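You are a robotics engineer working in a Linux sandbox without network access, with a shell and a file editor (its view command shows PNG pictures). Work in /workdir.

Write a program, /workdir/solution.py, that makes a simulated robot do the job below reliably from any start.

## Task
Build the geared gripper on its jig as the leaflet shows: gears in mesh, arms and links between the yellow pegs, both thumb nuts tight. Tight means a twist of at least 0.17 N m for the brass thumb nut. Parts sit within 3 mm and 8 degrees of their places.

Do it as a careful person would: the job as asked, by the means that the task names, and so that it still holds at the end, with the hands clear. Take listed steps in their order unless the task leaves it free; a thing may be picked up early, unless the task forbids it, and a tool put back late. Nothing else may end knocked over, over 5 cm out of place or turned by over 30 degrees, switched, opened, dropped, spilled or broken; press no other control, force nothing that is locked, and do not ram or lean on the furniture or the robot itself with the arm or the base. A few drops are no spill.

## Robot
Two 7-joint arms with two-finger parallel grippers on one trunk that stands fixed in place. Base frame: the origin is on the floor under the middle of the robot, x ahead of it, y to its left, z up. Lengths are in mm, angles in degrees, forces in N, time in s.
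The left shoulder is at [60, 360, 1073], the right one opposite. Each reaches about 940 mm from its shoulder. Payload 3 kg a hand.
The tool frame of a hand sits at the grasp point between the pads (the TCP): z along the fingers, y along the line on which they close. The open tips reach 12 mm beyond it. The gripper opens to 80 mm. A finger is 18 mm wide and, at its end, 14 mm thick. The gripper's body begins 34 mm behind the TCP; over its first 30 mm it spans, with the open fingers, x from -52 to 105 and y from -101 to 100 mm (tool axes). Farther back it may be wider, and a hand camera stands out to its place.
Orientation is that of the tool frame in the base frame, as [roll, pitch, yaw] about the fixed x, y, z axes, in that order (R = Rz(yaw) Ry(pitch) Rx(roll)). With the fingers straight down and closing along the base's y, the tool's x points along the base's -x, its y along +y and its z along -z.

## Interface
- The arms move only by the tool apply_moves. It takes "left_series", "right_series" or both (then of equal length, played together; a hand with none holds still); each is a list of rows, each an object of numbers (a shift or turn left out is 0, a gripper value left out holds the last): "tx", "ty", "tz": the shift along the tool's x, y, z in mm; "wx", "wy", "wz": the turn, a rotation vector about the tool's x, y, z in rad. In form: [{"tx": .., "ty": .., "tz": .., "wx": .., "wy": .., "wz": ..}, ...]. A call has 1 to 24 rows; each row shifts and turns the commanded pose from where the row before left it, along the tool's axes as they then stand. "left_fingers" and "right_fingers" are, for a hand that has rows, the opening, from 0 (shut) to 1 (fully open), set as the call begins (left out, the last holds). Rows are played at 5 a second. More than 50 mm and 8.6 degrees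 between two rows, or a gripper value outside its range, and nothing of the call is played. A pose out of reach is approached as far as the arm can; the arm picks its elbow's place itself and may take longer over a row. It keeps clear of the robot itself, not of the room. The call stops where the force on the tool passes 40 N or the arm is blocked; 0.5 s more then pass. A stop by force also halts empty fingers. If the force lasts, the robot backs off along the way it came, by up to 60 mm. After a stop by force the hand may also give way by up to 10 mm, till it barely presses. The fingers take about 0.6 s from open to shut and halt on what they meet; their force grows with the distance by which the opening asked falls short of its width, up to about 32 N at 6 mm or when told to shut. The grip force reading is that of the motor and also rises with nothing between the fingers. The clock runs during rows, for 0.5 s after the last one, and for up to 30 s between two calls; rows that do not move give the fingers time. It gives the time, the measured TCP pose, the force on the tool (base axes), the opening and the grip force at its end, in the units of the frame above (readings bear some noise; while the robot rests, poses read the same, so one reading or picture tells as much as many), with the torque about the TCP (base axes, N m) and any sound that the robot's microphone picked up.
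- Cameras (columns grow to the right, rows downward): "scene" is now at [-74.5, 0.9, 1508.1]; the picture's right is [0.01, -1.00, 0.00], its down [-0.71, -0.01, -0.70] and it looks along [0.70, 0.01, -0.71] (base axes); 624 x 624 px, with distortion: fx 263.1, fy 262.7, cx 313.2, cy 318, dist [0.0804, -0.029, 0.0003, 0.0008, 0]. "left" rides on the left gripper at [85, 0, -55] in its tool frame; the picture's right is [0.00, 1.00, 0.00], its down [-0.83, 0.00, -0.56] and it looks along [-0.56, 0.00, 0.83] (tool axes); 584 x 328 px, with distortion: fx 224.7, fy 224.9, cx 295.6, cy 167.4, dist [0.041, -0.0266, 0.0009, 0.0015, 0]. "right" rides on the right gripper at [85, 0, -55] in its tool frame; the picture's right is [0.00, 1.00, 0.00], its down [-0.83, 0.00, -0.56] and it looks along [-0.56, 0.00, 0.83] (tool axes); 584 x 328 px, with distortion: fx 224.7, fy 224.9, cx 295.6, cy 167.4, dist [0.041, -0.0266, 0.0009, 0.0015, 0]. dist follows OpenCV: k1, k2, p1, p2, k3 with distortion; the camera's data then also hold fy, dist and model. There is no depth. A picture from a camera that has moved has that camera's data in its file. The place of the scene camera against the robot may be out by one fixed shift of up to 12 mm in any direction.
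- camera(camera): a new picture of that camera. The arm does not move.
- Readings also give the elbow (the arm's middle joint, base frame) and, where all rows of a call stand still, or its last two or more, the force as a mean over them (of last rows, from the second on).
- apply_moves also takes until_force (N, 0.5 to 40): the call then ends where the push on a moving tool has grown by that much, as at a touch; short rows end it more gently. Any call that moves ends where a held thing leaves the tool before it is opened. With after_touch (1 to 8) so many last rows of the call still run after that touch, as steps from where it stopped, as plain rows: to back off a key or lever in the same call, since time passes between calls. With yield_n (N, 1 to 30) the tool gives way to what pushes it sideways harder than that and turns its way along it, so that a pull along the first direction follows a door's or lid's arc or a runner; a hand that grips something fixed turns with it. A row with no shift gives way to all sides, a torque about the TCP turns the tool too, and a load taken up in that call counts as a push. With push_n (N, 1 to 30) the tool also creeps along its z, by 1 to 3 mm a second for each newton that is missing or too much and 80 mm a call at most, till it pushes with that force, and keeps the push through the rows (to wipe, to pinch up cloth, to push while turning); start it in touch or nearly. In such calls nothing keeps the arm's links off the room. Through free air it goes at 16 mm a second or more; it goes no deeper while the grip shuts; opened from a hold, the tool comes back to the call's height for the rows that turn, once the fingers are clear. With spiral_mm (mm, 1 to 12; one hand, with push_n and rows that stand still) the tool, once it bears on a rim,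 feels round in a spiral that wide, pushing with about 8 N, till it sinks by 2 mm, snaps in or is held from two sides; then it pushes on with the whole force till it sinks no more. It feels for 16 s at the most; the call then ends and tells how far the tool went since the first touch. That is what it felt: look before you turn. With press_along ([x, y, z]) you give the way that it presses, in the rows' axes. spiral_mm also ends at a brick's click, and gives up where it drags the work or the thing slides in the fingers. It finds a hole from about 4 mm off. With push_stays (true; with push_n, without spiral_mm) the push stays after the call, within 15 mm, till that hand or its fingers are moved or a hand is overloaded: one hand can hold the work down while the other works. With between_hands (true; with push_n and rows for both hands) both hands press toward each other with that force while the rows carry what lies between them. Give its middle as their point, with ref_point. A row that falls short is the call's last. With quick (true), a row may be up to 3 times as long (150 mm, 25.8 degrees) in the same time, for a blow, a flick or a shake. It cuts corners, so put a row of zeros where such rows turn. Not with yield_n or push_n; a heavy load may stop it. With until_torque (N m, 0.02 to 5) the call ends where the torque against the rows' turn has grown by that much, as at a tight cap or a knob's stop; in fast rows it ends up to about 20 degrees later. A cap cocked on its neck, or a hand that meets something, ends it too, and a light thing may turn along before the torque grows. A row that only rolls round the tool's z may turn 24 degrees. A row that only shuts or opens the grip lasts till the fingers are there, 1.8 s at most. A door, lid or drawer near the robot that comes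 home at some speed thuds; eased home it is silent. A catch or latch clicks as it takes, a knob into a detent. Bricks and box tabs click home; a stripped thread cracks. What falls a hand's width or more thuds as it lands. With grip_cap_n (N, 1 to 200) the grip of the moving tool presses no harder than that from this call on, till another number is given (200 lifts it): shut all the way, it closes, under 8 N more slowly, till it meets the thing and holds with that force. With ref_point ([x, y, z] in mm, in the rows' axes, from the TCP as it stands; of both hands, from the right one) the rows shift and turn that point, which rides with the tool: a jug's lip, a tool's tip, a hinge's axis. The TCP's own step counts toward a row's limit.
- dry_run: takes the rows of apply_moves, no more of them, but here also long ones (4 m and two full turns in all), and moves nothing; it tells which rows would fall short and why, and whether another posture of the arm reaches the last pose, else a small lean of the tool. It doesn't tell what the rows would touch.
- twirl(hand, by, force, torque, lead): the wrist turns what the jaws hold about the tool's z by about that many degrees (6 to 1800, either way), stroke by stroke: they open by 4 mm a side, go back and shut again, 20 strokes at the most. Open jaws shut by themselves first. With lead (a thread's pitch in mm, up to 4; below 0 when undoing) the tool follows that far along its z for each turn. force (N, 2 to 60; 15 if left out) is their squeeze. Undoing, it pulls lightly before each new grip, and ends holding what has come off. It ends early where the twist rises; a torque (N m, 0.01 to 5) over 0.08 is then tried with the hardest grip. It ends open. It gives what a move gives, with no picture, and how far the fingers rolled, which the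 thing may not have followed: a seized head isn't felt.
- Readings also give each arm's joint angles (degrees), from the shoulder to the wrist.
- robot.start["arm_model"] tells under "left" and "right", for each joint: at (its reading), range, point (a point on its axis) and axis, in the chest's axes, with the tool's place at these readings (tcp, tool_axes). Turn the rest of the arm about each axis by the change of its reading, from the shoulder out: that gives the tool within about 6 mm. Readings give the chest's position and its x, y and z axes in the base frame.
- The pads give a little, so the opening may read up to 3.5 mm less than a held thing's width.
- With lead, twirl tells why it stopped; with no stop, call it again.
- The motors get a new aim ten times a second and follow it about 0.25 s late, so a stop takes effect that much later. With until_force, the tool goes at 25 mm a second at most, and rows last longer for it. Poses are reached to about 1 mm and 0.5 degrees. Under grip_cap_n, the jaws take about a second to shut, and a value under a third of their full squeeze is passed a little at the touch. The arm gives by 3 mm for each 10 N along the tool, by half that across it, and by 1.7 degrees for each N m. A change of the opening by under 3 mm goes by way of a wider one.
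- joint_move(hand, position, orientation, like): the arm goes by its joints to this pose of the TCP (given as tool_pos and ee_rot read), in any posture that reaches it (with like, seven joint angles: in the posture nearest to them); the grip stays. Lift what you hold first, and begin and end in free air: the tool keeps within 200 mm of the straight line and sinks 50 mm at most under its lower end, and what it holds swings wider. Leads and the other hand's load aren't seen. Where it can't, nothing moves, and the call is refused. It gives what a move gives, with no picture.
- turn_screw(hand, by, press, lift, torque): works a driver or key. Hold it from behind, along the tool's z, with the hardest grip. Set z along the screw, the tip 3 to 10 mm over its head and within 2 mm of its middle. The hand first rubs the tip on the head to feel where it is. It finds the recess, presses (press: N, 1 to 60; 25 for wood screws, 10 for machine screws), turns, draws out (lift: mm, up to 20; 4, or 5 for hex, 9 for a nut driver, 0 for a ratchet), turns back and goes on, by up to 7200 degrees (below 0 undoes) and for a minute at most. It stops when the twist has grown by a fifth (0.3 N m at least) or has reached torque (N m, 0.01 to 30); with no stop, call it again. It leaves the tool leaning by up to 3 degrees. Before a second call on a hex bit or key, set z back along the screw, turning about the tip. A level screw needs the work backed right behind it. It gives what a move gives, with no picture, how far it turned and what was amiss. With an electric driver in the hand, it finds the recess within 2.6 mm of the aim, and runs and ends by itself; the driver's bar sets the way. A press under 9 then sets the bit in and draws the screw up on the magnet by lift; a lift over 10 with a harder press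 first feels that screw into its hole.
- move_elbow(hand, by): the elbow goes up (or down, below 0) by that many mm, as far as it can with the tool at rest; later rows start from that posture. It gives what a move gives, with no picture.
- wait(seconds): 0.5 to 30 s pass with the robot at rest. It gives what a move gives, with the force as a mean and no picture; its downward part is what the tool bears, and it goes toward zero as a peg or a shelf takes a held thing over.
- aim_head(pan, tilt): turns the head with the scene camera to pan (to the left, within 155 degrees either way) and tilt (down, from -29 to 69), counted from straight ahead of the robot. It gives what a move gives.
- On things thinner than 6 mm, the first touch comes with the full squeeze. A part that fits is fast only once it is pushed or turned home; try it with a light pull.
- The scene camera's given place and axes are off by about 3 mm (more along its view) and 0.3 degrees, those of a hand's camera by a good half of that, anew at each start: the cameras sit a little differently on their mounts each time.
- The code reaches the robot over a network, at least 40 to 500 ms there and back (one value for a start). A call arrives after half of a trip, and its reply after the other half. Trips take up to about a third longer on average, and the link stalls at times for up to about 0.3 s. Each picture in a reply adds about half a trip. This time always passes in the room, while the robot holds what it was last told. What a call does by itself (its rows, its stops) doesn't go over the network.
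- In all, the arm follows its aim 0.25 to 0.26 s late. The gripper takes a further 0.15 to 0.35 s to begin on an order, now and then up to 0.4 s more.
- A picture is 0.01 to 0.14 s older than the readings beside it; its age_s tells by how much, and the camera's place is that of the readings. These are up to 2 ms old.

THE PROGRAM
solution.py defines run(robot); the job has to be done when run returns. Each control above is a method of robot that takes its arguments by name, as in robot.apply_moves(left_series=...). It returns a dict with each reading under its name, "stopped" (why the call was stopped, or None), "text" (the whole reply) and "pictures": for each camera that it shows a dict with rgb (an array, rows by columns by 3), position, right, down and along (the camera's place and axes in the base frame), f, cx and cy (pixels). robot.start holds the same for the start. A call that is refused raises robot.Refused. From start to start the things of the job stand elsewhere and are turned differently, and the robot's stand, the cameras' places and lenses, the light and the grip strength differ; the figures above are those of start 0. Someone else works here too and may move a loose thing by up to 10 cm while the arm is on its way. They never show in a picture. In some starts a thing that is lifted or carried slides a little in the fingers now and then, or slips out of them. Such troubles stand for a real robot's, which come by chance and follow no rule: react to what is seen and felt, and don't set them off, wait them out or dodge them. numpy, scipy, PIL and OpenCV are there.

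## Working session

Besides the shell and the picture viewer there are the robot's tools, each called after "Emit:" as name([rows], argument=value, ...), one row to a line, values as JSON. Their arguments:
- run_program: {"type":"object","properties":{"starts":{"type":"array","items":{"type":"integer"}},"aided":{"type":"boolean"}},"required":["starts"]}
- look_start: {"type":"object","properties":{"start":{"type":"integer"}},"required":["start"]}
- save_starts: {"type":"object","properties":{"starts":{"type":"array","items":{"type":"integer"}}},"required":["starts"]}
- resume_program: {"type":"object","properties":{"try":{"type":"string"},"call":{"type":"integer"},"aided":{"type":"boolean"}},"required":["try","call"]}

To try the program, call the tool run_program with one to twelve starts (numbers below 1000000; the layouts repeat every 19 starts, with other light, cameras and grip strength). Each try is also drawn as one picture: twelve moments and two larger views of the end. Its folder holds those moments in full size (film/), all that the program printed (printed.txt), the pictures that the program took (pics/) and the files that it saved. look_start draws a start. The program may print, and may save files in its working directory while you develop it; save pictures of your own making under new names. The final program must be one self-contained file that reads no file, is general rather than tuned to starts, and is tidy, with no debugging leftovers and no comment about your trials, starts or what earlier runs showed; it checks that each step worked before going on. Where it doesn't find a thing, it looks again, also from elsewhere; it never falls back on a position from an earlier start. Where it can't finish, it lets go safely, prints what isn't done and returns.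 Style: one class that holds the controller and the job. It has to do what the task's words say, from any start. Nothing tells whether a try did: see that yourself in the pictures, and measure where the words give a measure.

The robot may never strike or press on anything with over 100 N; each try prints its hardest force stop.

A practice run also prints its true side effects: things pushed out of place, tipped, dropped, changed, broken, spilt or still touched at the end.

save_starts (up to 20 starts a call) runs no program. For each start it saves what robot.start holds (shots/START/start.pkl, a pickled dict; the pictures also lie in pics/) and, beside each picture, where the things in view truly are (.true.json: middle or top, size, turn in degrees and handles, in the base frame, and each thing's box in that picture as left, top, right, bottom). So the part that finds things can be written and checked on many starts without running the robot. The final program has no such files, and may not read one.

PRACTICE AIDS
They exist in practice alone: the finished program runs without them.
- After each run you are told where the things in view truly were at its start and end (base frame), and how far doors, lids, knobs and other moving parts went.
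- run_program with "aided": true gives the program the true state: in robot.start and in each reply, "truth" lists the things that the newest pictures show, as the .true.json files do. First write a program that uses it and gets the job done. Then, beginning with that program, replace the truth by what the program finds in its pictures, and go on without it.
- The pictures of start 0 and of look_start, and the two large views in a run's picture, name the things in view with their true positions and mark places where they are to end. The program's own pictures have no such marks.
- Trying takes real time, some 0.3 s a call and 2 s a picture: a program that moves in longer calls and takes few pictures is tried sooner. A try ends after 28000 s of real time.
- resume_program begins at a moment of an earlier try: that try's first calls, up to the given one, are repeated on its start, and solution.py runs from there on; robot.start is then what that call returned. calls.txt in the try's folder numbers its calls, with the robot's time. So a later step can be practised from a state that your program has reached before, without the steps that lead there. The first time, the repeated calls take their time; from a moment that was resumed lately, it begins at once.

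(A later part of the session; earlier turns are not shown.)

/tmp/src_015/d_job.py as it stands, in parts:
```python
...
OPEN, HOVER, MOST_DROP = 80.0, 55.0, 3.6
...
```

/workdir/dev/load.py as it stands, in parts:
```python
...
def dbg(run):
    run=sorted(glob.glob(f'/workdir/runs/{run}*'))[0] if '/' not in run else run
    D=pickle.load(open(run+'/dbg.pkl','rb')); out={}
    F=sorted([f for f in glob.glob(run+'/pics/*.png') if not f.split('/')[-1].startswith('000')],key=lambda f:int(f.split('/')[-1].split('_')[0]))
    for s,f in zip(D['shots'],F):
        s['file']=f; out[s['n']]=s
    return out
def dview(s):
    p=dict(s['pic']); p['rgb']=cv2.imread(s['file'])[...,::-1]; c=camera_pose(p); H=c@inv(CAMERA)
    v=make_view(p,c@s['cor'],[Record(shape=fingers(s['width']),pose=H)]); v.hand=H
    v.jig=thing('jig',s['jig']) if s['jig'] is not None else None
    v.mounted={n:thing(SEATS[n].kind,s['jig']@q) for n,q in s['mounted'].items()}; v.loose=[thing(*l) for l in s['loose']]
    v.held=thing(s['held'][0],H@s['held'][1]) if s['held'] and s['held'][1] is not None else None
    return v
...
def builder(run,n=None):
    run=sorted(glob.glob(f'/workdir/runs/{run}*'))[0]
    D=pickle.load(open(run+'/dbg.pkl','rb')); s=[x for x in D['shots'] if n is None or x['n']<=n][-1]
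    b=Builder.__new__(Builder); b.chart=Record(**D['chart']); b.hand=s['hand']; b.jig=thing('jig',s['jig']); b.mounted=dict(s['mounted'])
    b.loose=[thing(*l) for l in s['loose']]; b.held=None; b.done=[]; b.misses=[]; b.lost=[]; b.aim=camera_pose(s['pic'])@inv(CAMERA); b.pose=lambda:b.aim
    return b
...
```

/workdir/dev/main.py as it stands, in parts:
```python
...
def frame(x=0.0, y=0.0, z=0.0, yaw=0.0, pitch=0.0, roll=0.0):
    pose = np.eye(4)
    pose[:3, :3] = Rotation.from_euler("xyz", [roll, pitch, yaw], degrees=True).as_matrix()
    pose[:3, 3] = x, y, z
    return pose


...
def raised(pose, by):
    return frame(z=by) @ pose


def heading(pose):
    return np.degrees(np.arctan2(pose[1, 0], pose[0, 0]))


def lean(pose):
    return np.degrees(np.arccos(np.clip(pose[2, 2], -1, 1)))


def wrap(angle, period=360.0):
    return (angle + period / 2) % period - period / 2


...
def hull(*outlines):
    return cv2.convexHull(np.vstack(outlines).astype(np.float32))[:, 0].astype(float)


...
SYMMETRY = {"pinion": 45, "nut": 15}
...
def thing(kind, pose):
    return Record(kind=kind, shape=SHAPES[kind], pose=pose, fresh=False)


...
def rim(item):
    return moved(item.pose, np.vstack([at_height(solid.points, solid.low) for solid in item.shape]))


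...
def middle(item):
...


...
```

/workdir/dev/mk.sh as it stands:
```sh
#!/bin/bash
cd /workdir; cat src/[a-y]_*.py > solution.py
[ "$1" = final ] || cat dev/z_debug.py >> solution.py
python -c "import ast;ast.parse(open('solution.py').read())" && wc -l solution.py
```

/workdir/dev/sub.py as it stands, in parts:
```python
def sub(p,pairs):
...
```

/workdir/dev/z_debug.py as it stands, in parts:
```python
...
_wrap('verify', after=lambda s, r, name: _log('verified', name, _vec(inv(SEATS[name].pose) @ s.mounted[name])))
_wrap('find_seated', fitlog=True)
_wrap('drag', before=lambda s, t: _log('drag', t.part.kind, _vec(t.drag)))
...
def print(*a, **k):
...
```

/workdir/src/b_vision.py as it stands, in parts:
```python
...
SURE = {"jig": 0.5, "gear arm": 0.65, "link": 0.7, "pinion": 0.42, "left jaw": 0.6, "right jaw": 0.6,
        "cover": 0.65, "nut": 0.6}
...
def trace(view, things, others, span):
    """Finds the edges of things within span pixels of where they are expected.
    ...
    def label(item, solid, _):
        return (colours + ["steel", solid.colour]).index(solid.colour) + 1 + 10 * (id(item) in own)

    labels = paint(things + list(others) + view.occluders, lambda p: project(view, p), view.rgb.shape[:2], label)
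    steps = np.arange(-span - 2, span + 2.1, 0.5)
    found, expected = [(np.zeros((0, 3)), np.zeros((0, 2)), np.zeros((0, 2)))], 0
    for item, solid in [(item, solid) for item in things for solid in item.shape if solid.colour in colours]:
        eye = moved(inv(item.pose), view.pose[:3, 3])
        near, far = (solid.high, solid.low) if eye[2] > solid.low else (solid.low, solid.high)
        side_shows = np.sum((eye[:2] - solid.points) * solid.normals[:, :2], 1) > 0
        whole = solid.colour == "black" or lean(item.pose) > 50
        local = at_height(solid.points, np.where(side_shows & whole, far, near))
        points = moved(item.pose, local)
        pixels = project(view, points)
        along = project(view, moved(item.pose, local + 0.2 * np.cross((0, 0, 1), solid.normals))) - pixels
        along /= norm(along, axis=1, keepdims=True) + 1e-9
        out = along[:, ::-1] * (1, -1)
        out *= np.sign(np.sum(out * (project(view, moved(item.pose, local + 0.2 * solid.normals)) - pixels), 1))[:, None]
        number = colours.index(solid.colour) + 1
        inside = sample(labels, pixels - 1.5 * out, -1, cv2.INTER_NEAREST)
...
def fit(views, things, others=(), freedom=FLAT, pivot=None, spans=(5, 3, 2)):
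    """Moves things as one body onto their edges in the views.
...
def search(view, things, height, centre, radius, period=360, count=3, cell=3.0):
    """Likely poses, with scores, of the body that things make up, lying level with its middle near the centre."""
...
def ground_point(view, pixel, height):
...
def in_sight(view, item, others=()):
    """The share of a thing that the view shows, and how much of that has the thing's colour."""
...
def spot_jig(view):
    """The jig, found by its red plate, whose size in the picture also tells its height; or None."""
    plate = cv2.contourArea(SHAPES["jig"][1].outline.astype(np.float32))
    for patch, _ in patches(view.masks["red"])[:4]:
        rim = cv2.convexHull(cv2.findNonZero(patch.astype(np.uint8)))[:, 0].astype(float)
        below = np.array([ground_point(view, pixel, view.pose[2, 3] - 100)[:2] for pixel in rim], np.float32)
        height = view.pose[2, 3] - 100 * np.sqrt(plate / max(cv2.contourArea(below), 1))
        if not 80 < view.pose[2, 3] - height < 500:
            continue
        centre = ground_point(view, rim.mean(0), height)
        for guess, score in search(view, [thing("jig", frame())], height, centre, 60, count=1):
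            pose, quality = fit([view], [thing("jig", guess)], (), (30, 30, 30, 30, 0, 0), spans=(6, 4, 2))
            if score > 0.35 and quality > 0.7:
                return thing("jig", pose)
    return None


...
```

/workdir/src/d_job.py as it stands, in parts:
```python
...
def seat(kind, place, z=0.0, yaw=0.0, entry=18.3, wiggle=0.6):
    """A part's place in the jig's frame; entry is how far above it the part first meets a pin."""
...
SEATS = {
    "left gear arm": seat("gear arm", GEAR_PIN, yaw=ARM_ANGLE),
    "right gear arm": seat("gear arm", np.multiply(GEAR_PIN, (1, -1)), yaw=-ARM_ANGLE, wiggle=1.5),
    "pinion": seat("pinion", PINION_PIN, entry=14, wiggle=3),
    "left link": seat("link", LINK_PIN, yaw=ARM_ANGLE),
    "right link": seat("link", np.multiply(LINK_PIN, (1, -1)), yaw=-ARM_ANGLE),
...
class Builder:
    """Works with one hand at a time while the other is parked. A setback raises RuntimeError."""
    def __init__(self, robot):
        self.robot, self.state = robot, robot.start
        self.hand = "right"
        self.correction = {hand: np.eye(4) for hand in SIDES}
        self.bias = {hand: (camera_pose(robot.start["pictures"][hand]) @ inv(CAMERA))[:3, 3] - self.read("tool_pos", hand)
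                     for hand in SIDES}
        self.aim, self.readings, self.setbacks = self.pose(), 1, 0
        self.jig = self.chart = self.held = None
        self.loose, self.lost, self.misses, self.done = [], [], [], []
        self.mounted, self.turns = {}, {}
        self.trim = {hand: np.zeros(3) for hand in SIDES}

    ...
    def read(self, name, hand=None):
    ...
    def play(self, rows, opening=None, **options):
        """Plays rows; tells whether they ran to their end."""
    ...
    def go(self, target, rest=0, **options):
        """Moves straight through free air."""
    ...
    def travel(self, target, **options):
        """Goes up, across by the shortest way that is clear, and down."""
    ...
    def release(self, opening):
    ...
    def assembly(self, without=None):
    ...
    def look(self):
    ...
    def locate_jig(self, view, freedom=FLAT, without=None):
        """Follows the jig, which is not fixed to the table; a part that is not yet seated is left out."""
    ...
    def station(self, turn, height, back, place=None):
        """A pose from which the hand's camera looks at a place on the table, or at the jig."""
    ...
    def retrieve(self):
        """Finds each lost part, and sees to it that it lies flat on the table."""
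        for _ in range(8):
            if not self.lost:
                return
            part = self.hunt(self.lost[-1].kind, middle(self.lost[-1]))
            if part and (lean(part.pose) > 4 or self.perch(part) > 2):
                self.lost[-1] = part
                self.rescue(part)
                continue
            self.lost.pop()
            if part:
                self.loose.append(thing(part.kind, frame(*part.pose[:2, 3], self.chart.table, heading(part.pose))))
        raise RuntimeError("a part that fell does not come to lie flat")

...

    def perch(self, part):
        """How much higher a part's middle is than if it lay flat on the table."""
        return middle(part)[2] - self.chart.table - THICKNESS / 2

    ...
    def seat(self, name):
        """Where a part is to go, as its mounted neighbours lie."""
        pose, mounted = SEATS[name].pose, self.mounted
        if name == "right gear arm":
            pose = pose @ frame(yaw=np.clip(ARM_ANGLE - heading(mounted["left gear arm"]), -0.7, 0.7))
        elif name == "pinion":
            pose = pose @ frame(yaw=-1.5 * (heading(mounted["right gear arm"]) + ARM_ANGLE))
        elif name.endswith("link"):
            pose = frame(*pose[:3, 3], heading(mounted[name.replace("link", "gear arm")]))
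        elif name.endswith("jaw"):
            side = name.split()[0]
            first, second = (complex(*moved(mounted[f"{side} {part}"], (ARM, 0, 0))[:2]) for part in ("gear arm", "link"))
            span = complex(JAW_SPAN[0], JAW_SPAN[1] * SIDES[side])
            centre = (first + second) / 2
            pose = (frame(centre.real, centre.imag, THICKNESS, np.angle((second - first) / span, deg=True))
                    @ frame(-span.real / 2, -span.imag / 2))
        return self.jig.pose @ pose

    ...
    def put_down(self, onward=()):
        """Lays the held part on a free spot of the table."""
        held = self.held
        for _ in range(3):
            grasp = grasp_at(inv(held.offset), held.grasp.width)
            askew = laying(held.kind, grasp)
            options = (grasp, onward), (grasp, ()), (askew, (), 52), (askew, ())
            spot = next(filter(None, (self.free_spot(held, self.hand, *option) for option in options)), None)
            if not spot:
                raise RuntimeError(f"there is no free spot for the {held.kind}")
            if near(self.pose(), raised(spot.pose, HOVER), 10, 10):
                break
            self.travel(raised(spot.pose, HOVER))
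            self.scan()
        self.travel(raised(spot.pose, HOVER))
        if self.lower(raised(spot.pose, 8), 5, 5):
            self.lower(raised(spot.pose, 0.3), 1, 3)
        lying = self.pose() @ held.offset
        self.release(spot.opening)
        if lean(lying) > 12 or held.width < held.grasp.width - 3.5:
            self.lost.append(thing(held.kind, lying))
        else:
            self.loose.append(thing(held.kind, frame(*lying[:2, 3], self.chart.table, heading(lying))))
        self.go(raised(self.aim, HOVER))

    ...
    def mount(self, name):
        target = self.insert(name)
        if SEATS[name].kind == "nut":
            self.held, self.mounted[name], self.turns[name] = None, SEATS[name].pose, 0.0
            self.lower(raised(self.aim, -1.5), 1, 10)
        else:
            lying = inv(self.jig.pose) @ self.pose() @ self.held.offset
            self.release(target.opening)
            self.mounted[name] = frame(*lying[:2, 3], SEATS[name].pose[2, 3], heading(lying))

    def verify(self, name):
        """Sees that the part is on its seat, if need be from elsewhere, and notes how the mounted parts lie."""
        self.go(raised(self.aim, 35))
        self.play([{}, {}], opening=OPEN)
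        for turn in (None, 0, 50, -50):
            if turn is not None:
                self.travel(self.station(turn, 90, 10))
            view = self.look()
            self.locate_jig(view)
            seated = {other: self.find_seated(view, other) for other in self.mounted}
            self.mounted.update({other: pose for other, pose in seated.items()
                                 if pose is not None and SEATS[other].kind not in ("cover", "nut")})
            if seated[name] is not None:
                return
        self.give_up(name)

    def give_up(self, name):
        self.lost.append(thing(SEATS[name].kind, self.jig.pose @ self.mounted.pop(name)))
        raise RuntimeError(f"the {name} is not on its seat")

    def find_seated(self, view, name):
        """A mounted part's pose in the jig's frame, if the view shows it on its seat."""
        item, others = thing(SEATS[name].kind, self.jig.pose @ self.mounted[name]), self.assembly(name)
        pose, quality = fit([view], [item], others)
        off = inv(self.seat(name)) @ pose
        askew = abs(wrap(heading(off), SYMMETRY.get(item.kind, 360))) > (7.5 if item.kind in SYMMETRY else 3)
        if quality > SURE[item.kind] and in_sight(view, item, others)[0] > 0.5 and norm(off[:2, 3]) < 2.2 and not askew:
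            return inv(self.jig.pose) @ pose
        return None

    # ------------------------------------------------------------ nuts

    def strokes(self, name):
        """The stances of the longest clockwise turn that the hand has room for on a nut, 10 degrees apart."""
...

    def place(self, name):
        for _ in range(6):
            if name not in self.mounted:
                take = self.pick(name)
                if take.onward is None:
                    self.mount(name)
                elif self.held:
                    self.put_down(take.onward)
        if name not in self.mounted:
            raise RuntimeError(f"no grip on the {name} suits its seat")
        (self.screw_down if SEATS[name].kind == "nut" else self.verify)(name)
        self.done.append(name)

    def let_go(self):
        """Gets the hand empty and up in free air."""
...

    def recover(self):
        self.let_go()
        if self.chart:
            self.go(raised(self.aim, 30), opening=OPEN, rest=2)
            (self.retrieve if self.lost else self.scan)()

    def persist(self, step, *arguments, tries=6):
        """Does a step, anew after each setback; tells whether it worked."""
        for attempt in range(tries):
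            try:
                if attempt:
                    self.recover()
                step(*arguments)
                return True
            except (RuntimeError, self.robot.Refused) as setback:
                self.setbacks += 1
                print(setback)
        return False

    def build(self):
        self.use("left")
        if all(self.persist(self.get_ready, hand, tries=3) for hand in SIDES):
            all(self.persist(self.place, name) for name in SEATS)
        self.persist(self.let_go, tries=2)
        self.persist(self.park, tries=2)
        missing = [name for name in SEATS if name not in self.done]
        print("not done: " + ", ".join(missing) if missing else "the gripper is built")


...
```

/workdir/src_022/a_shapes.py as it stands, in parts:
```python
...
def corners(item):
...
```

```bash
cd /workdir/dev; cat > t5.py <<'EOF'
from load import *
import re
from multiprocessing import Pool
cv2.setNumThreads(1)
def job(r):
    L=open(r+'/log.txt').read().split('\n'); S=dbg(r); out=[]
    nums=sorted({int(m[1]) for l in L if (m:=re.search(r"#(\d+)\]\s+fit find_seated",l))})
    ver={int(m[1]):m[2] for l in L if (m:=re.search(r"#(\d+)\] verified (.*?) \[",l))}
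    for n in nums:
        if n not in S: continue
        s=S[n]; v=dview(s); b=Builder.__new__(Builder); b.jig=v.jig; b.mounted=dict(s['mounted']); b.held=None
        try: b.locate_jig(v)
        except RuntimeError: continue
        for name in b.mounted:
            item,others=thing(SEATS[name].kind,b.jig.pose@b.mounted[name]),b.assembly(name)
            pose,q=fit([v],[item],others); off=inv(b.seat(name))@pose; sh,co=in_sight(v,item,others)
            exp=trace(v,[item],others,2)[3]
            out.append((r[-11:],n,ver.get(n),name,sh,co,q,norm(off[:2,3]),abs(wrap(heading(off),SYMMETRY.get(item.kind,360))),exp))
    return out
runs=sorted(glob.glob('/workdir/runs/02[1-5]*')+glob.glob('/workdir/runs/017*'))
R=sum(Pool(2).map(job,runs),[]); pickle.dump(R,open('seated.pkl','wb'))
for name in SEATS:
    for ver in SEATS:
        g=np.array([r[4:] for r in R if r[3]==name and r[2]==ver])
        if len(g): print(f'{name:15s} at {ver:15s} n {len(g):2d} shown',np.percentile(g[:,0],[0,50]).round(2),'col',np.percentile(g[:,1],[0,10,50]).round(2),'q',np.percentile(g[:,2],[0,10,50]).round(2),'d',np.percentile(g[:,3],[50,90,100]).round(1),'a',np.percentile(g[:,4],[50,90,100]).round(1),'exp',np.percentile(g[:,5],[0,50]))
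EOF
time python t5.py
```

```text
left gear arm   at left gear arm   n 31 shown [0.95 0.95] col [0.93 0.94 0.95] q [0.92 0.95 0.98] d [0.3 0.5 0.6] a [0.1 0.4 0.9] exp [130. 133.]
left gear arm   at right gear arm  n 31 shown [0.93 0.96] col [0.93 0.94 0.95] q [0.92 0.93 0.95] d [0.3 0.6 0.6] a [0.2 0.6 1. ] exp [119. 125.]
left gear arm   at pinion          n 31 shown [0.71 0.82] col [0.84 0.9  0.93] q [0.88 0.9  0.95] d [0.4 0.5 0.6] a [0.3 0.8 1.1] exp [82. 98.]
left gear arm   at left link       n 27 shown [0.94 0.95] col [0.91 0.92 0.94] q [0.93 0.96 0.98] d [0.3 0.5 0.6] a [0.1 0.6 0.8] exp [132. 137.]
left gear arm   at right link      n 27 shown [0.26 0.53] col [0.9  0.95 0.95] q [0.92 0.94 0.99] d [0.3 0.5 0.6] a [0.2 0.6 0.8] exp [48. 66.]
left gear arm   at left jaw        n 25 shown [0.89 0.9 ] col [0.92 0.92 0.93] q [0.96 0.97 0.99] d [0.4 0.5 0.7] a [0.4 0.8 1. ] exp [96. 98.]
left gear arm   at right jaw       n 20 shown [0.47 0.84] col [0.69 0.85 0.92] q [0.77 0.91 0.95] d [0.3 0.6 0.7] a [0.4 1.  1.2] exp [ 55. 108.]
left gear arm   at cover           n 11 shown [0.2  0.25] col [0.81 0.82 0.86] q [0.85 0.86 0.91] d [0.5 0.7 0.8] a [0.6 0.9 1.3] exp [31. 35.]
right gear arm  at right gear arm  n 31 shown [0.9  0.94] col [0.89 0.9  0.92] q [0.91 0.94 0.97] d [0.3 0.6 0.8] a [0.3 0.5 1.1] exp [119. 126.]
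right gear arm  at pinion          n 31 shown [0.73 0.78] col [0.85 0.9  0.91] q [0.76 0.83 0.91] d [0.3 0.6 0.6] a [0.3 0.7 1.1] exp [87. 98.]
right gear arm  at left link       n 27 shown [0.41 0.58] col [0.93 0.94 0.95] q [0.93 0.95 0.99] d [0.3 0.5 0.5] a [0.4 0.9 1.3] exp [60. 73.]
right gear arm  at right link      n 27 shown [0.85 0.95] col [0.89 0.9  0.91] q [0.92 0.94 0.97] d [0.3 0.5 0.6] a [0.3 0.7 1.2] exp [117. 133.]
right gear arm  at left jaw        n 25 shown [0.87 0.87] col [0.84 0.85 0.86] q [0.93 0.94 0.97] d [0.3 0.5 0.6] a [0.4 0.7 1.4] exp [118. 119.]
right gear arm  at right jaw       n 20 shown [0.69 0.88] col [0.8  0.87 0.96] q [0.77 0.86 0.95] d [0.3 0.5 0.8] a [0.5 1.1 1.3] exp [ 85. 101.]
right gear arm  at cover           n 11 shown [0.21 0.23] col [0.84 0.86 0.89] q [0.27 0.35 0.51] d [1.6 2.4 2.9] a [3.6 4.4 5.5] exp [32. 33.]
pinion          at pinion          n 31 shown [0.91 0.95] col [0.58 0.67 0.75] q [0.48 0.66 0.8 ] d [0.4 0.6 0.9] a [0.6 2.2 3. ] exp [19. 39.]
pinion          at left link       n 27 shown [0. 0.] col [0. 0. 0.] q [0. 0. 0.] d [0.4 0.6 0.9] a [0.5 1.8 2.8] exp [0. 0.]
pinion          at right link      n 27 shown [0.06 0.31] col [0.62 0.73 0.8 ] q [0.12 0.16 0.28] d [0.5 2.9 3.5] a [ 0.7 10.8 13.9] exp [ 4. 12.]
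pinion          at left jaw        n 25 shown [0.92 0.93] col [0.59 0.6  0.66] q [0.2  0.22 0.32] d [1.  1.6 2.1] a [1.5 5.5 8.6] exp [15. 19.]
pinion          at right jaw       n 20 shown [0.79 0.93] col [0.01 0.7  0.74] q [0.04 0.55 0.69] d [0.4 0.7 5. ] a [0.5 1.2 2. ] exp [14. 47.]
pinion          at cover           n 11 shown [0.42 0.43] col [0.06 0.24 0.33] q [0.04 0.48 0.56] d [0.4 0.6 0.6] a [0.8 2.4 2.8] exp [23. 24.]
left link       at left link       n 27 shown [0.88 0.9 ] col [0.88 0.93 0.96] q [0.94 0.94 0.97] d [0.6 0.8 0.9] a [0.2 1.  1.8] exp [61. 63.]
left link       at right link      n 27 shown [0.92 0.94] col [0.88 0.92 0.95] q [0.95 0.96 0.98] d [0.6 0.9 1. ] a [0.4 1.  1.6] exp [61. 64.]
left link       at left jaw        n 25 shown [0.64 0.67] col [0.72 0.73 0.92] q [0.92 0.93 0.98] d [0.6 0.8 1.6] a [0.4 1.3 1.6] exp [38. 41.]
left link       at right jaw       n 20 shown [0.45 0.55] col [0.68 0.83 0.88] q [0.7  0.83 0.94] d [0.8 1.4 1.7] a [0.6 1.4 1.7] exp [35.  38.5]
left link       at cover           n 11 shown [0.12 0.13] col [0.82 0.84 0.86] q [0.28 0.28 0.32] d [1.3 2.5 3.3] a [1.2 3.1 6.4] exp [7. 8.]
right link      at right link      n 27 shown [0.81 0.9 ] col [0.91 0.92 0.95] q [0.97 0.98 0.98] d [0.5 0.8 1. ] a [0.3 0.7 1.7] exp [60. 62.]
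right link      at left jaw        n 25 shown [0.45 0.57] col [0.82 0.86 0.9 ] q [0.89 0.9  0.98] d [0.4 0.7 0.9] a [0.5 1.  1.7] exp [34. 43.]
right link      at right jaw       n 20 shown [0.65 0.66] col [0.79 0.88 0.93] q [0.92 0.95 0.98] d [0.5 0.7 1.1] a [0.6 1.1 1.5] exp [39. 40.]
right link      at cover           n 11 shown [0.11 0.13] col [0.78 0.81 0.87] q [0.24 0.24 0.32] d [0.7 1.1 1.3] a [0.5 1.6 1.7] exp [6. 7.]
left jaw        at left jaw        n 25 shown [0.92 0.93] col [0.87 0.91 0.94] q [0.72 0.72 0.76] d [0.6 1.2 1.4] a [0.3 0.6 1.7] exp [118. 122.]
left jaw        at right jaw       n 19 shown [0.66 0.73] col [0.87 0.89 0.91] q [0.47 0.54 0.71] d [0.6 1.  1.3] a [0.5 1.1 1.5] exp [78. 84.]
left jaw        at cover           n 11 shown [0.87 0.91] col [0.88 0.9  0.92] q [0.79 0.8  0.85] d [0.7 1.2 1.5] a [0.2 0.9 1.7] exp [ 99. 116.]
right jaw       at right jaw       n 20 shown [0.92 0.93] col [0.91 0.93 0.95] q [0.74 0.75 0.81] d [0.7 1.2 1.2] a [0.2 0.5 0.6] exp [ 96. 121.]
right jaw       at cover           n 11 shown [0.87 0.91] col [0.85 0.88 0.9 ] q [0.68 0.69 0.79] d [0.6 1.2 1.4] a [0.4 0.8 0.9] exp [102. 113.]
cover           at cover           n 11 shown [0.9  0.91] col [0.98 0.98 0.98] q [0.73 0.73 0.77] d [0.5 1.2 1.4] a [0.2 0.4 0.7] exp [162. 164.]
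real	0m30.499s
user	0m57.661s
sys	0m1.317s
```

```bash
cd /workdir/dev; cat > e.py <<'EOF'
from sub import sub
sub('d_job.py',[
('''        self.go(raised(self.aim, 35))
        self.play([{}, {}], opening=OPEN)
        for turn in (None, 0, 50, -50):
            if turn is not None:
                self.travel(self.station(turn, 90, 10))
            view = self.look()
            self.locate_jig(view)
            seated = {other: self.find_seated(view, other) for other in self.mounted}
            self.mounted.update({other: pose for other, pose in seated.items()
                                 if pose is not None and SEATS[other].kind not in ("cover", "nut")})
            if seated[name] is not None:
                return
        self.give_up(name)

    def give_up(self, name):
        self.lost.append(thing(SEATS[name].kind, self.jig.pose @ self.mounted.pop(name)))
        raise RuntimeError(f"the {name} is not on its seat")

    def find_seated(self, view, name):
        """A mounted part's pose in the jig's frame, if the view shows it on its seat."""
        item, others = thing(SEATS[name].kind, self.jig.pose @ self.mounted[name]), self.assembly(name)
        pose, quality = fit([view], [item], others)
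        off = inv(self.seat(name)) @ pose
        askew = abs(wrap(heading(off), SYMMETRY.get(item.kind, 360))) > (7.5 if item.kind in SYMMETRY else 3)
        if quality > SURE[item.kind] and in_sight(view, item, others)[0] > 0.5 and norm(off[:2, 3]) < 2.2 and not askew:
            return inv(self.jig.pose) @ pose
        return None
''','''        self.go(raised(self.aim, 35))
        self.play([{}, {}], opening=OPEN)
        for turn in (None, 0, 50, -50):
            if turn is not None:
                self.travel(self.station(turn, 90, 10))
            if name in self.inspect():
                return
        self.give_up(name)

    def inspect(self):
        """The mounted parts that show on their seats. Notes how they lie, and gives up one whose seat is bare."""
        view, seated = self.look(), {}
        self.locate_jig(view)
        for name in [name for name in self.mounted if SEATS[name].kind != "nut"]:
            item, others = thing(SEATS[name].kind, self.jig.pose @ self.mounted[name]), self.assembly(name)
            shown, coloured = in_sight(view, item, others)
            if shown > 0.65 and coloured < 0.25:
                self.give_up(name)
            pose, quality = fit([view], [item], others)
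            off = inv(self.seat(name)) @ pose
            askew = abs(wrap(heading(off), SYMMETRY.get(item.kind, 360))) > (7.5 if item.kind in SYMMETRY else 3)
            if quality > SURE[item.kind] and shown > 0.5 and norm(off[:2, 3]) < 2.2 and not askew:
                seated[name] = self.mounted[name] if name == "cover" else inv(self.jig.pose) @ pose
        self.mounted.update(seated)
        return seated

    def give_up(self, name):
        self.done.discard(name)
        self.lost.append(thing(SEATS[name].kind, self.jig.pose @ self.mounted.pop(name)))
        raise RuntimeError(f"the {name} is not on its seat")
'''),
('''        """Sees that the part is on its seat, if need be from elsewhere, and notes how the mounted parts lie."""''',
 '''        """Sees that the part is on its seat, if need be from elsewhere."""'''),
('''        self.loose, self.lost, self.misses, self.done = [], [], [], []
        self.mounted, self.turns = {}, {}''','''        self.loose, self.lost, self.misses = [], [], []
        self.mounted, self.turns, self.done = {}, {}, set()'''),
('''        pose, mounted = SEATS[name].pose, self.mounted
''','''        pose, mounted = SEATS[name].pose, {other: self.mounted.get(other, SEATS[other].pose) for other in SEATS}
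'''),
('''    def place(self, name):
        for _ in range(6):''','''    def missing(self):
        return [name for name in SEATS if name not in self.done]

    def place_next(self):
        name = self.missing()[0]
        for _ in range(6):'''),
('''        self.done.append(name)''','''        self.done.add(name)'''),
('''    def recover(self):
        self.let_go()
        if self.chart:
            self.go(raised(self.aim, 30), opening=OPEN, rest=2)
            (self.retrieve if self.lost else self.scan)()
''','''    def recover(self):
        """Sees to what fell, and looks whether it knocked anything off the jig."""
        self.let_go()
        if self.chart:
            self.go(raised(self.aim, 30), opening=OPEN, rest=2)
            (self.retrieve if self.lost else self.scan)()
        if self.mounted:
            self.travel(self.station(0, 110, 40), opening=OPEN)
            self.inspect()
'''),
('''            except (RuntimeError, self.robot.Refused) as setback:''','''            except (RuntimeError, ValueError, self.robot.Refused) as setback:'''),
('''            all(self.persist(self.place, name) for name in SEATS)
''','''            for _ in range(2 * len(SEATS)):
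                if not self.missing() or not self.persist(self.place_next):
                    break
'''),
('''        missing = [name for name in SEATS if name not in self.done]
        print("not done: " + ", ".join(missing) if missing else "the gripper is built")''',
'''        print("not done: " + ", ".join(self.missing()) if self.missing() else "the gripper is built")'''),
])
EOF
python e.py; sed -i "s/_wrap('find_seated', fitlog=True)/_wrap('inspect', fitlog=True, after=lambda s, r: _log('inspected', list(r)))/" z_debug.py; sed -i 's/b.done=\[\]/b.done=set()/' load.py; grep -n "self.place\|\.place\b\|done" sc3.py sc4.py; cat > t6.py <<'EOF'
from load import *
from multiprocessing import Pool
cv2.setNumThreads(1)
def job(r):
    S=dbg(r); out=[]
    for n,s in S.items():
        if not s['mounted'] or s['held']: continue
        v=dview(s); b=Builder.__new__(Builder); b.jig=v.jig; b.mounted=dict(s['mounted']); b.held=None
        if in_sight(v,b.jig)[0]<.6 or norm(v.pose[:3,3]-middle(b.jig))>260: continue
        for name in b.mounted:
            item,others=thing(SEATS[name].kind,b.jig.pose@b.mounted[name]),b.assembly(name)
            sh,co=in_sight(v,item,others)
            if sh>.55: out.append((r[-11:],n,name,len(b.mounted),round(sh,2),round(co,2),(inv(b.jig.pose)@v.hand)[:3,3].round()))
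    return out
runs=sorted(glob.glob('/workdir/runs/02[1-5]*')+glob.glob('/workdir/runs/017*'))
R=sum(Pool(2).map(job,runs),[]); print(len(R))
for r in R:
    if r[5]<.4 and 'nut' not in r[2]: print(*r)
EOF
time python t6.py | head -90
```

```text
sc3.py:25:        if not b.persist(b.place,n,tries=7): break
sc3.py:26:    b.let_go(); b.park(); print('done',len(b.done))
sc4.py:25:        if not b.persist(b.place,n,tries=6):
sc4.py:27:    b.let_go(); b.park(); print('done',len(b.done))
6789
021_start15 198 left gear arm 3 0.91 0.02 [-10.   1.  92.]
021_start15 198 right gear arm 3 0.88 0.18 [-10.   1.  92.]
021_start15 198 pinion 3 0.96 0.21 [-10.   1.  92.]
021_start15 202 left gear arm 3 0.93 0.03 [-11.   0. 132.]
021_start15 202 right gear arm 3 0.9 0.22 [-11.   0. 132.]
021_start15 202 pinion 3 0.95 0.15 [-11.   0. 132.]
021_start15 227 left gear arm 3 0.96 0.01 [ 45. -28.  91.]
021_start15 227 right gear arm 3 0.96 0.2 [ 45. -28.  91.]
021_start15 227 pinion 3 0.91 0.27 [ 45. -28.  91.]
021_start15 231 left gear arm 3 0.96 0.03 [ 44. -29. 133.]
021_start15 231 right gear arm 3 0.96 0.23 [ 44. -29. 133.]
021_start15 231 pinion 3 0.95 0.27 [ 44. -29. 133.]
021_start15 234 left gear arm 3 0.75 0.0 [ -18. -123.   50.]
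021_start15 238 left gear arm 3 0.87 0.0 [ -20. -123.  108.]
021_start15 240 left gear arm 3 0.75 0.0 [ -20. -127.   52.]
021_start15 244 left gear arm 3 0.87 0.0 [ -19. -124.  109.]
021_start15 263 right gear arm 3 0.82 0.0 [  3. 126.  93.]
021_start15 263 pinion 3 0.9 0.24 [  3. 126.  93.]
021_start15 267 right gear arm 3 0.85 0.01 [  4. 125. 135.]
021_start15 267 pinion 3 0.92 0.12 [  4. 125. 135.]
/021_start3 328 left gear arm 3 0.96 0.02 [-12.  24.  92.]
/021_start3 328 right gear arm 3 0.85 0.34 [-12.  24.  92.]
/021_start3 328 pinion 3 0.88 0.12 [-12.  24.  92.]
/021_start3 332 left gear arm 3 0.96 0.02 [-13.  24. 132.]
/021_start3 332 pinion 3 0.9 0.18 [-13.  24. 132.]
/021_start3 350 left gear arm 3 0.87 0.03 [ 63. -33.  90.]
/021_start3 365 left gear arm 3 0.96 0.04 [51. 23. 91.]
/021_start3 365 right gear arm 3 0.82 0.33 [51. 23. 91.]
/021_start3 365 pinion 3 0.88 0.12 [51. 23. 91.]
/021_start3 369 left gear arm 3 0.96 0.04 [ 52.  23. 130.]
/021_start3 369 right gear arm 3 0.86 0.38 [ 52.  23. 130.]
/021_start3 369 pinion 3 0.88 0.2 [ 52.  23. 130.]
/021_start6 206 left gear arm 3 0.91 0.16 [-13.   1.  92.]
/021_start6 206 right gear arm 3 0.87 0.15 [-13.   1.  92.]
/021_start6 206 pinion 3 0.96 0.02 [-13.   1.  92.]
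/021_start6 210 left gear arm 3 0.93 0.2 [-11.  -0. 132.]
/021_start6 210 right gear arm 3 0.9 0.23 [-11.  -0. 132.]
/021_start6 210 pinion 3 0.96 0.03 [-11.  -0. 132.]
/021_start6 228 left gear arm 3 0.83 0.13 [ 57. -19. 117.]
/021_start6 228 pinion 3 0.88 0.21 [ 57. -19. 117.]
/021_start6 231 left gear arm 3 0.9 0.0 [ 82. -54.  91.]
/021_start6 235 left gear arm 3 0.92 0.0 [ 83. -54. 132.]
/021_start6 250 left gear arm 3 0.97 0.2 [ 56. -25.  93.]
/021_start6 250 right gear arm 3 0.96 0.11 [ 56. -25.  93.]
/021_start6 250 pinion 3 0.73 0.0 [ 56. -25.  93.]
/021_start6 254 left gear arm 3 0.98 0.21 [ 56. -25. 132.]
/021_start6 254 right gear arm 3 0.96 0.15 [ 56. -25. 132.]
/021_start6 254 pinion 3 0.78 0.0 [ 56. -25. 132.]
/021_start6 257 left gear arm 3 0.75 0.04 [ -14. -128.   52.]
/021_start6 257 pinion 3 0.94 0.38 [ -14. -128.   52.]
/021_start6 261 left gear arm 3 0.88 0.0 [ -14. -127.  106.]
/021_start6 261 pinion 3 0.94 0.22 [ -14. -127.  106.]
/021_start6 263 left gear arm 3 0.76 0.04 [ -13. -126.   52.]
/021_start6 263 pinion 3 0.94 0.34 [ -13. -126.   52.]
/021_start6 267 left gear arm 3 0.87 0.0 [ -13. -127.  108.]
/021_start6 267 pinion 3 0.95 0.2 [ -13. -127.  108.]
/021_start6 282 left gear arm 3 0.89 0.11 [-30.  14.  93.]
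/021_start6 282 right gear arm 3 0.89 0.18 [-30.  14.  93.]
/021_start6 282 pinion 3 0.95 0.01 [-30.  14.  93.]
/021_start6 286 left gear arm 3 0.91 0.18 [-30.  14. 133.]
/021_start6 286 right gear arm 3 0.91 0.2 [-30.  14. 133.]
/021_start6 286 pinion 3 0.96 0.0 [-30.  14. 133.]
/022_start3 463 right link 5 0.8 0.34 [38. 21. 81.]
/022_start3 496 right link 5 0.82 0.32 [30. -8. 92.]
/022_start3 534 right link 5 0.76 0.28 [ 1. 13. 80.]
/022_start3 568 right link 5 0.82 0.32 [31. -8. 92.]
/022_start3 610 right link 5 0.76 0.36 [-2.  6. 81.]
/022_start3 643 right link 5 0.84 0.38 [ 31. -10.  96.]
/022_start3 719 right link 5 0.83 0.3 [ 29. -10.  92.]
/022_start3 757 right link 5 0.76 0.34 [ 8. 22. 80.]
/022_start3 792 right link 5 0.83 0.31 [33. -6. 92.]
/022_start3 835 right link 5 0.76 0.28 [ 2. 14. 80.]
/022_start3 868 right link 5 0.82 0.32 [30. -7. 91.]
/022_start3 910 right link 5 0.76 0.28 [ 2. 13. 80.]
/022_start6 471 right link 5 0.85 0.25 [45. 20. 79.]
/023_start1 324 left gear arm 7 0.87 0.03 [-10.   8.  92.]
/023_start1 324 right gear arm 7 0.8 0.28 [-10.   8.  92.]
/023_start1 324 pinion 7 0.93 0.39 [-10.   8.  92.]
/023_start1 324 left link 7 0.66 0.04 [-10.   8.  92.]
/023_start1 324 right link 7 0.57 0.21 [-10.   8.  92.]
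/023_start1 327 left gear arm 7 0.84 0.19 [ 7. 44. 80.]
/023_start1 327 right gear arm 7 0.71 0.01 [ 7. 44. 80.]
/023_start1 327 pinion 7 0.85 0.0 [ 7. 44. 80.]
/023_start1 327 right link 7 0.63 0.07 [ 7. 44. 80.]
/023_start1 329 left gear arm 7 0.77 0.04 [-47. -14.  80.]
/023_start1 335 left gear arm 7 0.86 0.01 [-11.   5.  92.]
/023_start1 335 right gear arm 7 0.8 0.38 [-11.   5.  92.]
/023_start1 335 left link 7 0.67 0.05 [-11.   5.  92.]
/023_start1 335 right link 7 0.57 0.36 [-11.   5.  92.]
real	2m3.372s
user	3m16.499s
sys	0m23.765s
```

```bash
cd /workdir/dev; cat > e.py <<'EOF'
from sub import sub
sub('d_job.py',[
('''        """Sees to what fell, and looks whether it knocked anything off the jig."""
''',''),
('''        if self.mounted:
            self.travel(self.station(0, 110, 40), opening=OPEN)
            self.inspect()
''',''),
('''        """Finds each lost part, and sees to it that it lies flat on the table."""''',
'''        """Finds each lost part, gets it flat on the table, and looks whether it knocked anything off the jig."""'''),
('''                self.loose.append(thing(part.kind, frame(*part.pose[:2, 3], self.chart.table, heading(part.pose))))
''','''                self.loose.append(self.lying(part.kind, part.pose))
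                if self.mounted and not self.lost:
                    self.travel(self.station(0, 110, 40), opening=OPEN)
                    self.inspect()
'''),
('''        lying = self.pose() @ held.offset
        self.release(spot.opening)
        if lean(lying) > 12 or held.width < held.grasp.width - 3.5:
            self.lost.append(thing(held.kind, lying))
        else:
            self.loose.append(thing(held.kind, frame(*lying[:2, 3], self.chart.table, heading(lying))))
''','''        pose = self.pose() @ held.offset
        self.release(spot.opening)
        if lean(pose) > 12 or held.width < held.grasp.width - 3.5:
            self.lost.append(thing(held.kind, pose))
        else:
            self.loose.append(self.lying(held.kind, pose))
'''),
('''    def perch(self, part):''','''    def lying(self, kind, pose):
        """A part that lies flat on the table below this pose."""
        return thing(kind, frame(*pose[:2, 3], self.chart.table, heading(pose)))

    def perch(self, part):'''),
('''            lying = inv(self.jig.pose) @ self.pose() @ self.held.offset
            self.release(target.opening)
            self.mounted[name] = frame(*lying[:2, 3], SEATS[name].pose[2, 3], heading(lying))''',
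'''            pose = inv(self.jig.pose) @ self.pose() @ self.held.offset
            self.release(target.opening)
            self.mounted[name] = frame(*pose[:2, 3], SEATS[name].pose[2, 3], heading(pose))'''),
])
sub('b_vision.py',[
('''        near, far = (solid.high, solid.low) if eye[2] > solid.low else (solid.low, solid.high)''',
'''        front, back = (solid.high, solid.low) if eye[2] > solid.low else (solid.low, solid.high)'''),
('np.where(side_shows & whole, far, near)','np.where(side_shows & whole, back, front)'),
('''        rim = cv2.convexHull(cv2.findNonZero(patch.astype(np.uint8)))[:, 0].astype(float)
        below = np.array([ground_point(view, pixel, view.pose[2, 3] - 100)[:2] for pixel in rim], np.float32)''',
'''        corners = hull(np.argwhere(patch)[:, ::-1])
        below = np.array([ground_point(view, pixel, view.pose[2, 3] - 100)[:2] for pixel in corners], np.float32)'''),
('ground_point(view, rim.mean(0), height)','ground_point(view, corners.mean(0), height)'),
])
EOF
python e.py; cat sc3.py; (time python v5.py) 2>&1 | tail -40; ./mk.sh
```

```text
def _drop(b,name,rng):
    """carries the held part toward its seat and lets it fall on the way"""
    held=b.held; start=b.pose()
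    goal=frame(*b.seat(name)[:3,3],0)@frame(yaw=heading(b.seat(name)))@inv(held.offset)
    goal=frame(*goal[:2,3],b.chart.table+70,heading(start)); top=raised(start,b.chart.table+70-start[2,3])
    if not b.is_clear(b.relief(),[top,goal],1): top,goal=raised(top,25),raised(goal,25)
    if not b.is_clear(b.relief(),[top,goal],1): goal=frame(-50)@goal
    b.go(top); poses=way(b.hand,top,goal,25); k=int(rng.integers(max(0,len(poses)-5),len(poses)))
    if k: b.follow(poses[:k+1])
    b.held=None
    more=poses[k:k+3]
    b.follow(more if len(more)>1 else more*2,opening=held.width+7)
    b.lost.append(thing(held.kind,b.pose()@held.offset))
def scenario(b):
    rng=np.random.default_rng(int(abs(b.read('tool_pos')).sum()*10)); b.use('left')
    for h in SIDES: b.get_ready(h)
    bring=Builder.bring_over; count={}
    def dropping(self,name):
        count[name]=count.get(name,0)+1
        if count[name]<={"cover":2,"front nut":1,"rear nut":1,"right jaw":1}.get(name,0):
            _drop(self,name,rng); _log('DROP',name); raise RuntimeError('dropped '+name)
        return bring(self,name)
    Builder.bring_over=dropping
    for n in SEATS:
        if not b.persist(b.place,n,tries=7): break
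    b.let_go(); b.park(); print('done',len(b.done))
time 3.2900708339044025
== gear arm 70 pct 0/5/50 sight,share: [[0.91, 0.99, 1.0], [0.81, 0.87, 0.94]]
 bad 0 miss 0
== link 73 pct 0/5/50 sight,share: [[0.77, 0.92, 1.0], [0.7, 0.8, 0.99]]
 bad 1 miss 1
    009_start5 right_sur0 link det 1.00 0.93 245.96 0.55 179.68 [ 577. -178.]
    009_start10 right_part1 link miss 1.00 0.90 203.09 0 0 [ 74. 162.]
== pinion 36 pct 0/5/50 sight,share: [[0.82, 0.88, 1.0], [0.67, 0.71, 0.8]]
 bad 0 miss 0
== left jaw 54 pct 0/5/50 sight,share: [[0.8, 0.96, 1.0], [0.68, 0.8, 0.9]]
 bad 0 miss 0
== right jaw 40 pct 0/5/50 sight,share: [[0.87, 1.0, 1.0], [0.77, 0.85, 0.92]]
 bad 0 miss 0
== cover 63 pct 0/5/50 sight,share: [[0.85, 0.88, 1.0], [0.92, 0.93, 0.96]]
 bad 0 miss 0
== nut 75 pct 0/5/50 sight,share: [[0.79, 1.0, 1.0], [0.5, 0.54, 0.7]]
 bad 18 miss 0
    009_start10 left_sur0 nut det 1.00 0.68 331.42 0.39 7.39 [714. 230.]
    009_start10 left_sur3 nut det 1.00 0.72 280.18 0.39 7.15 [714. 230.]
    009_start10 left_sur4 nut det 1.00 0.65 394.17 0.31 6.26 [752. 159.]
    009_start13 left_sur1 nut det 1.00 0.67 297.57 0.29 6.14 [812. 191.]
    009_start13 left_sur2 nut det 1.00 0.77 239.31 0.50 6.99 [727. 162.]
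    009_start13 left_sur2 nut det 1.00 0.68 274.31 0.50 6.91 [812. 191.]

real	3m11.167s
user	6m13.196s
sys	0m2.671s
1771 solution.py
```

```bash
cd /workdir; dev/mk.sh final; awk 'length>120{print FILENAME":"FNR": "length": "$0}' src/*.py; python -m pyflakes solution.py 2>&1 | head; python - <<'EOF'
import re,collections
s=open('/workdir/solution.py').read()
names=re.findall(r'^\s*def (\w+)',s,re.M)+re.findall(r'\b[A-Z][A-Z_]+\b',s)
c=collections.Counter(re.findall(r'\w+',s))
print([n for n in set(names) if c[n]<2])
EOF
```

```text
1694 solution.py
src/b_vision.py:20: 121:     pose[:3, :3] = Rotation.from_matrix(np.transpose([picture[axis] for axis in ("right", "down", "along")])).as_matrix()
src/b_vision.py:101: 121:         out *= np.sign(np.sum(out * (project(view, moved(item.pose, local + 0.2 * solid.normals)) - pixels), 1))[:, None]
src/b_vision.py:280: 125:     known = paint(others, lambda points: project(view, points), coloured.shape, lambda _, solid, __: solid.colour in colours)
src/c_space.py:131: 128:         top = cv2.fillConvexPoly(np.zeros(bare.shape, np.uint8), cv2.convexHull(np.argwhere(bare)[:, ::-1].astype(np.int32)), 1)
src/d_job.py:38: 122:         self.bias = {hand: (camera_pose(robot.start["pictures"][hand]) @ inv(CAMERA))[:3, 3] - self.read("tool_pos", hand)
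src/d_job.py:94: 123:         for margin, (lift, back) in [*product((5.0, 0.5), detours), (None, (max(0, self.chart.table + 240 - lowest), 80))]:
src/d_job.py:144: 123:         return make_relief(self.chart, self.assembly() + [part for part in self.loose if id(part) not in map(id, without)])
src/d_job.py:314: 123:         takes = self.takes(part, [grasp for grasp in rescues(part.kind) if lean(part.pose @ grasp.pose @ grasp.skew) < 50])
src/d_job.py:317: 121:         if all(take.cost > DRAG_COST for take in takes) and bottom(part) < self.chart.table + 3 and lean(part.pose) < 35:
src/d_job.py:352: 122:             first, second = (complex(*moved(mounted[f"{side} {part}"], (ARM, 0, 0))[:2]) for part in ("gear arm", "link"))
src/d_job.py:365: 125:                 take.grasp = grasp_at(take.grasp.pose @ frame(*take.stance.lift * take.stance.pose[2, :3]), take.grasp.width)
src/d_job.py:661: 122:         ended = self.follow([frame(*hub, -PITCH * step / 360, -step) @ frame(*-hub) @ start for step in steps], **options)
python3.13: No module named pyflakes
['TM_CCORR', 'MORPH_OPEN', '__init__', 'INTER_LINEAR', 'INTER_AREA']
```

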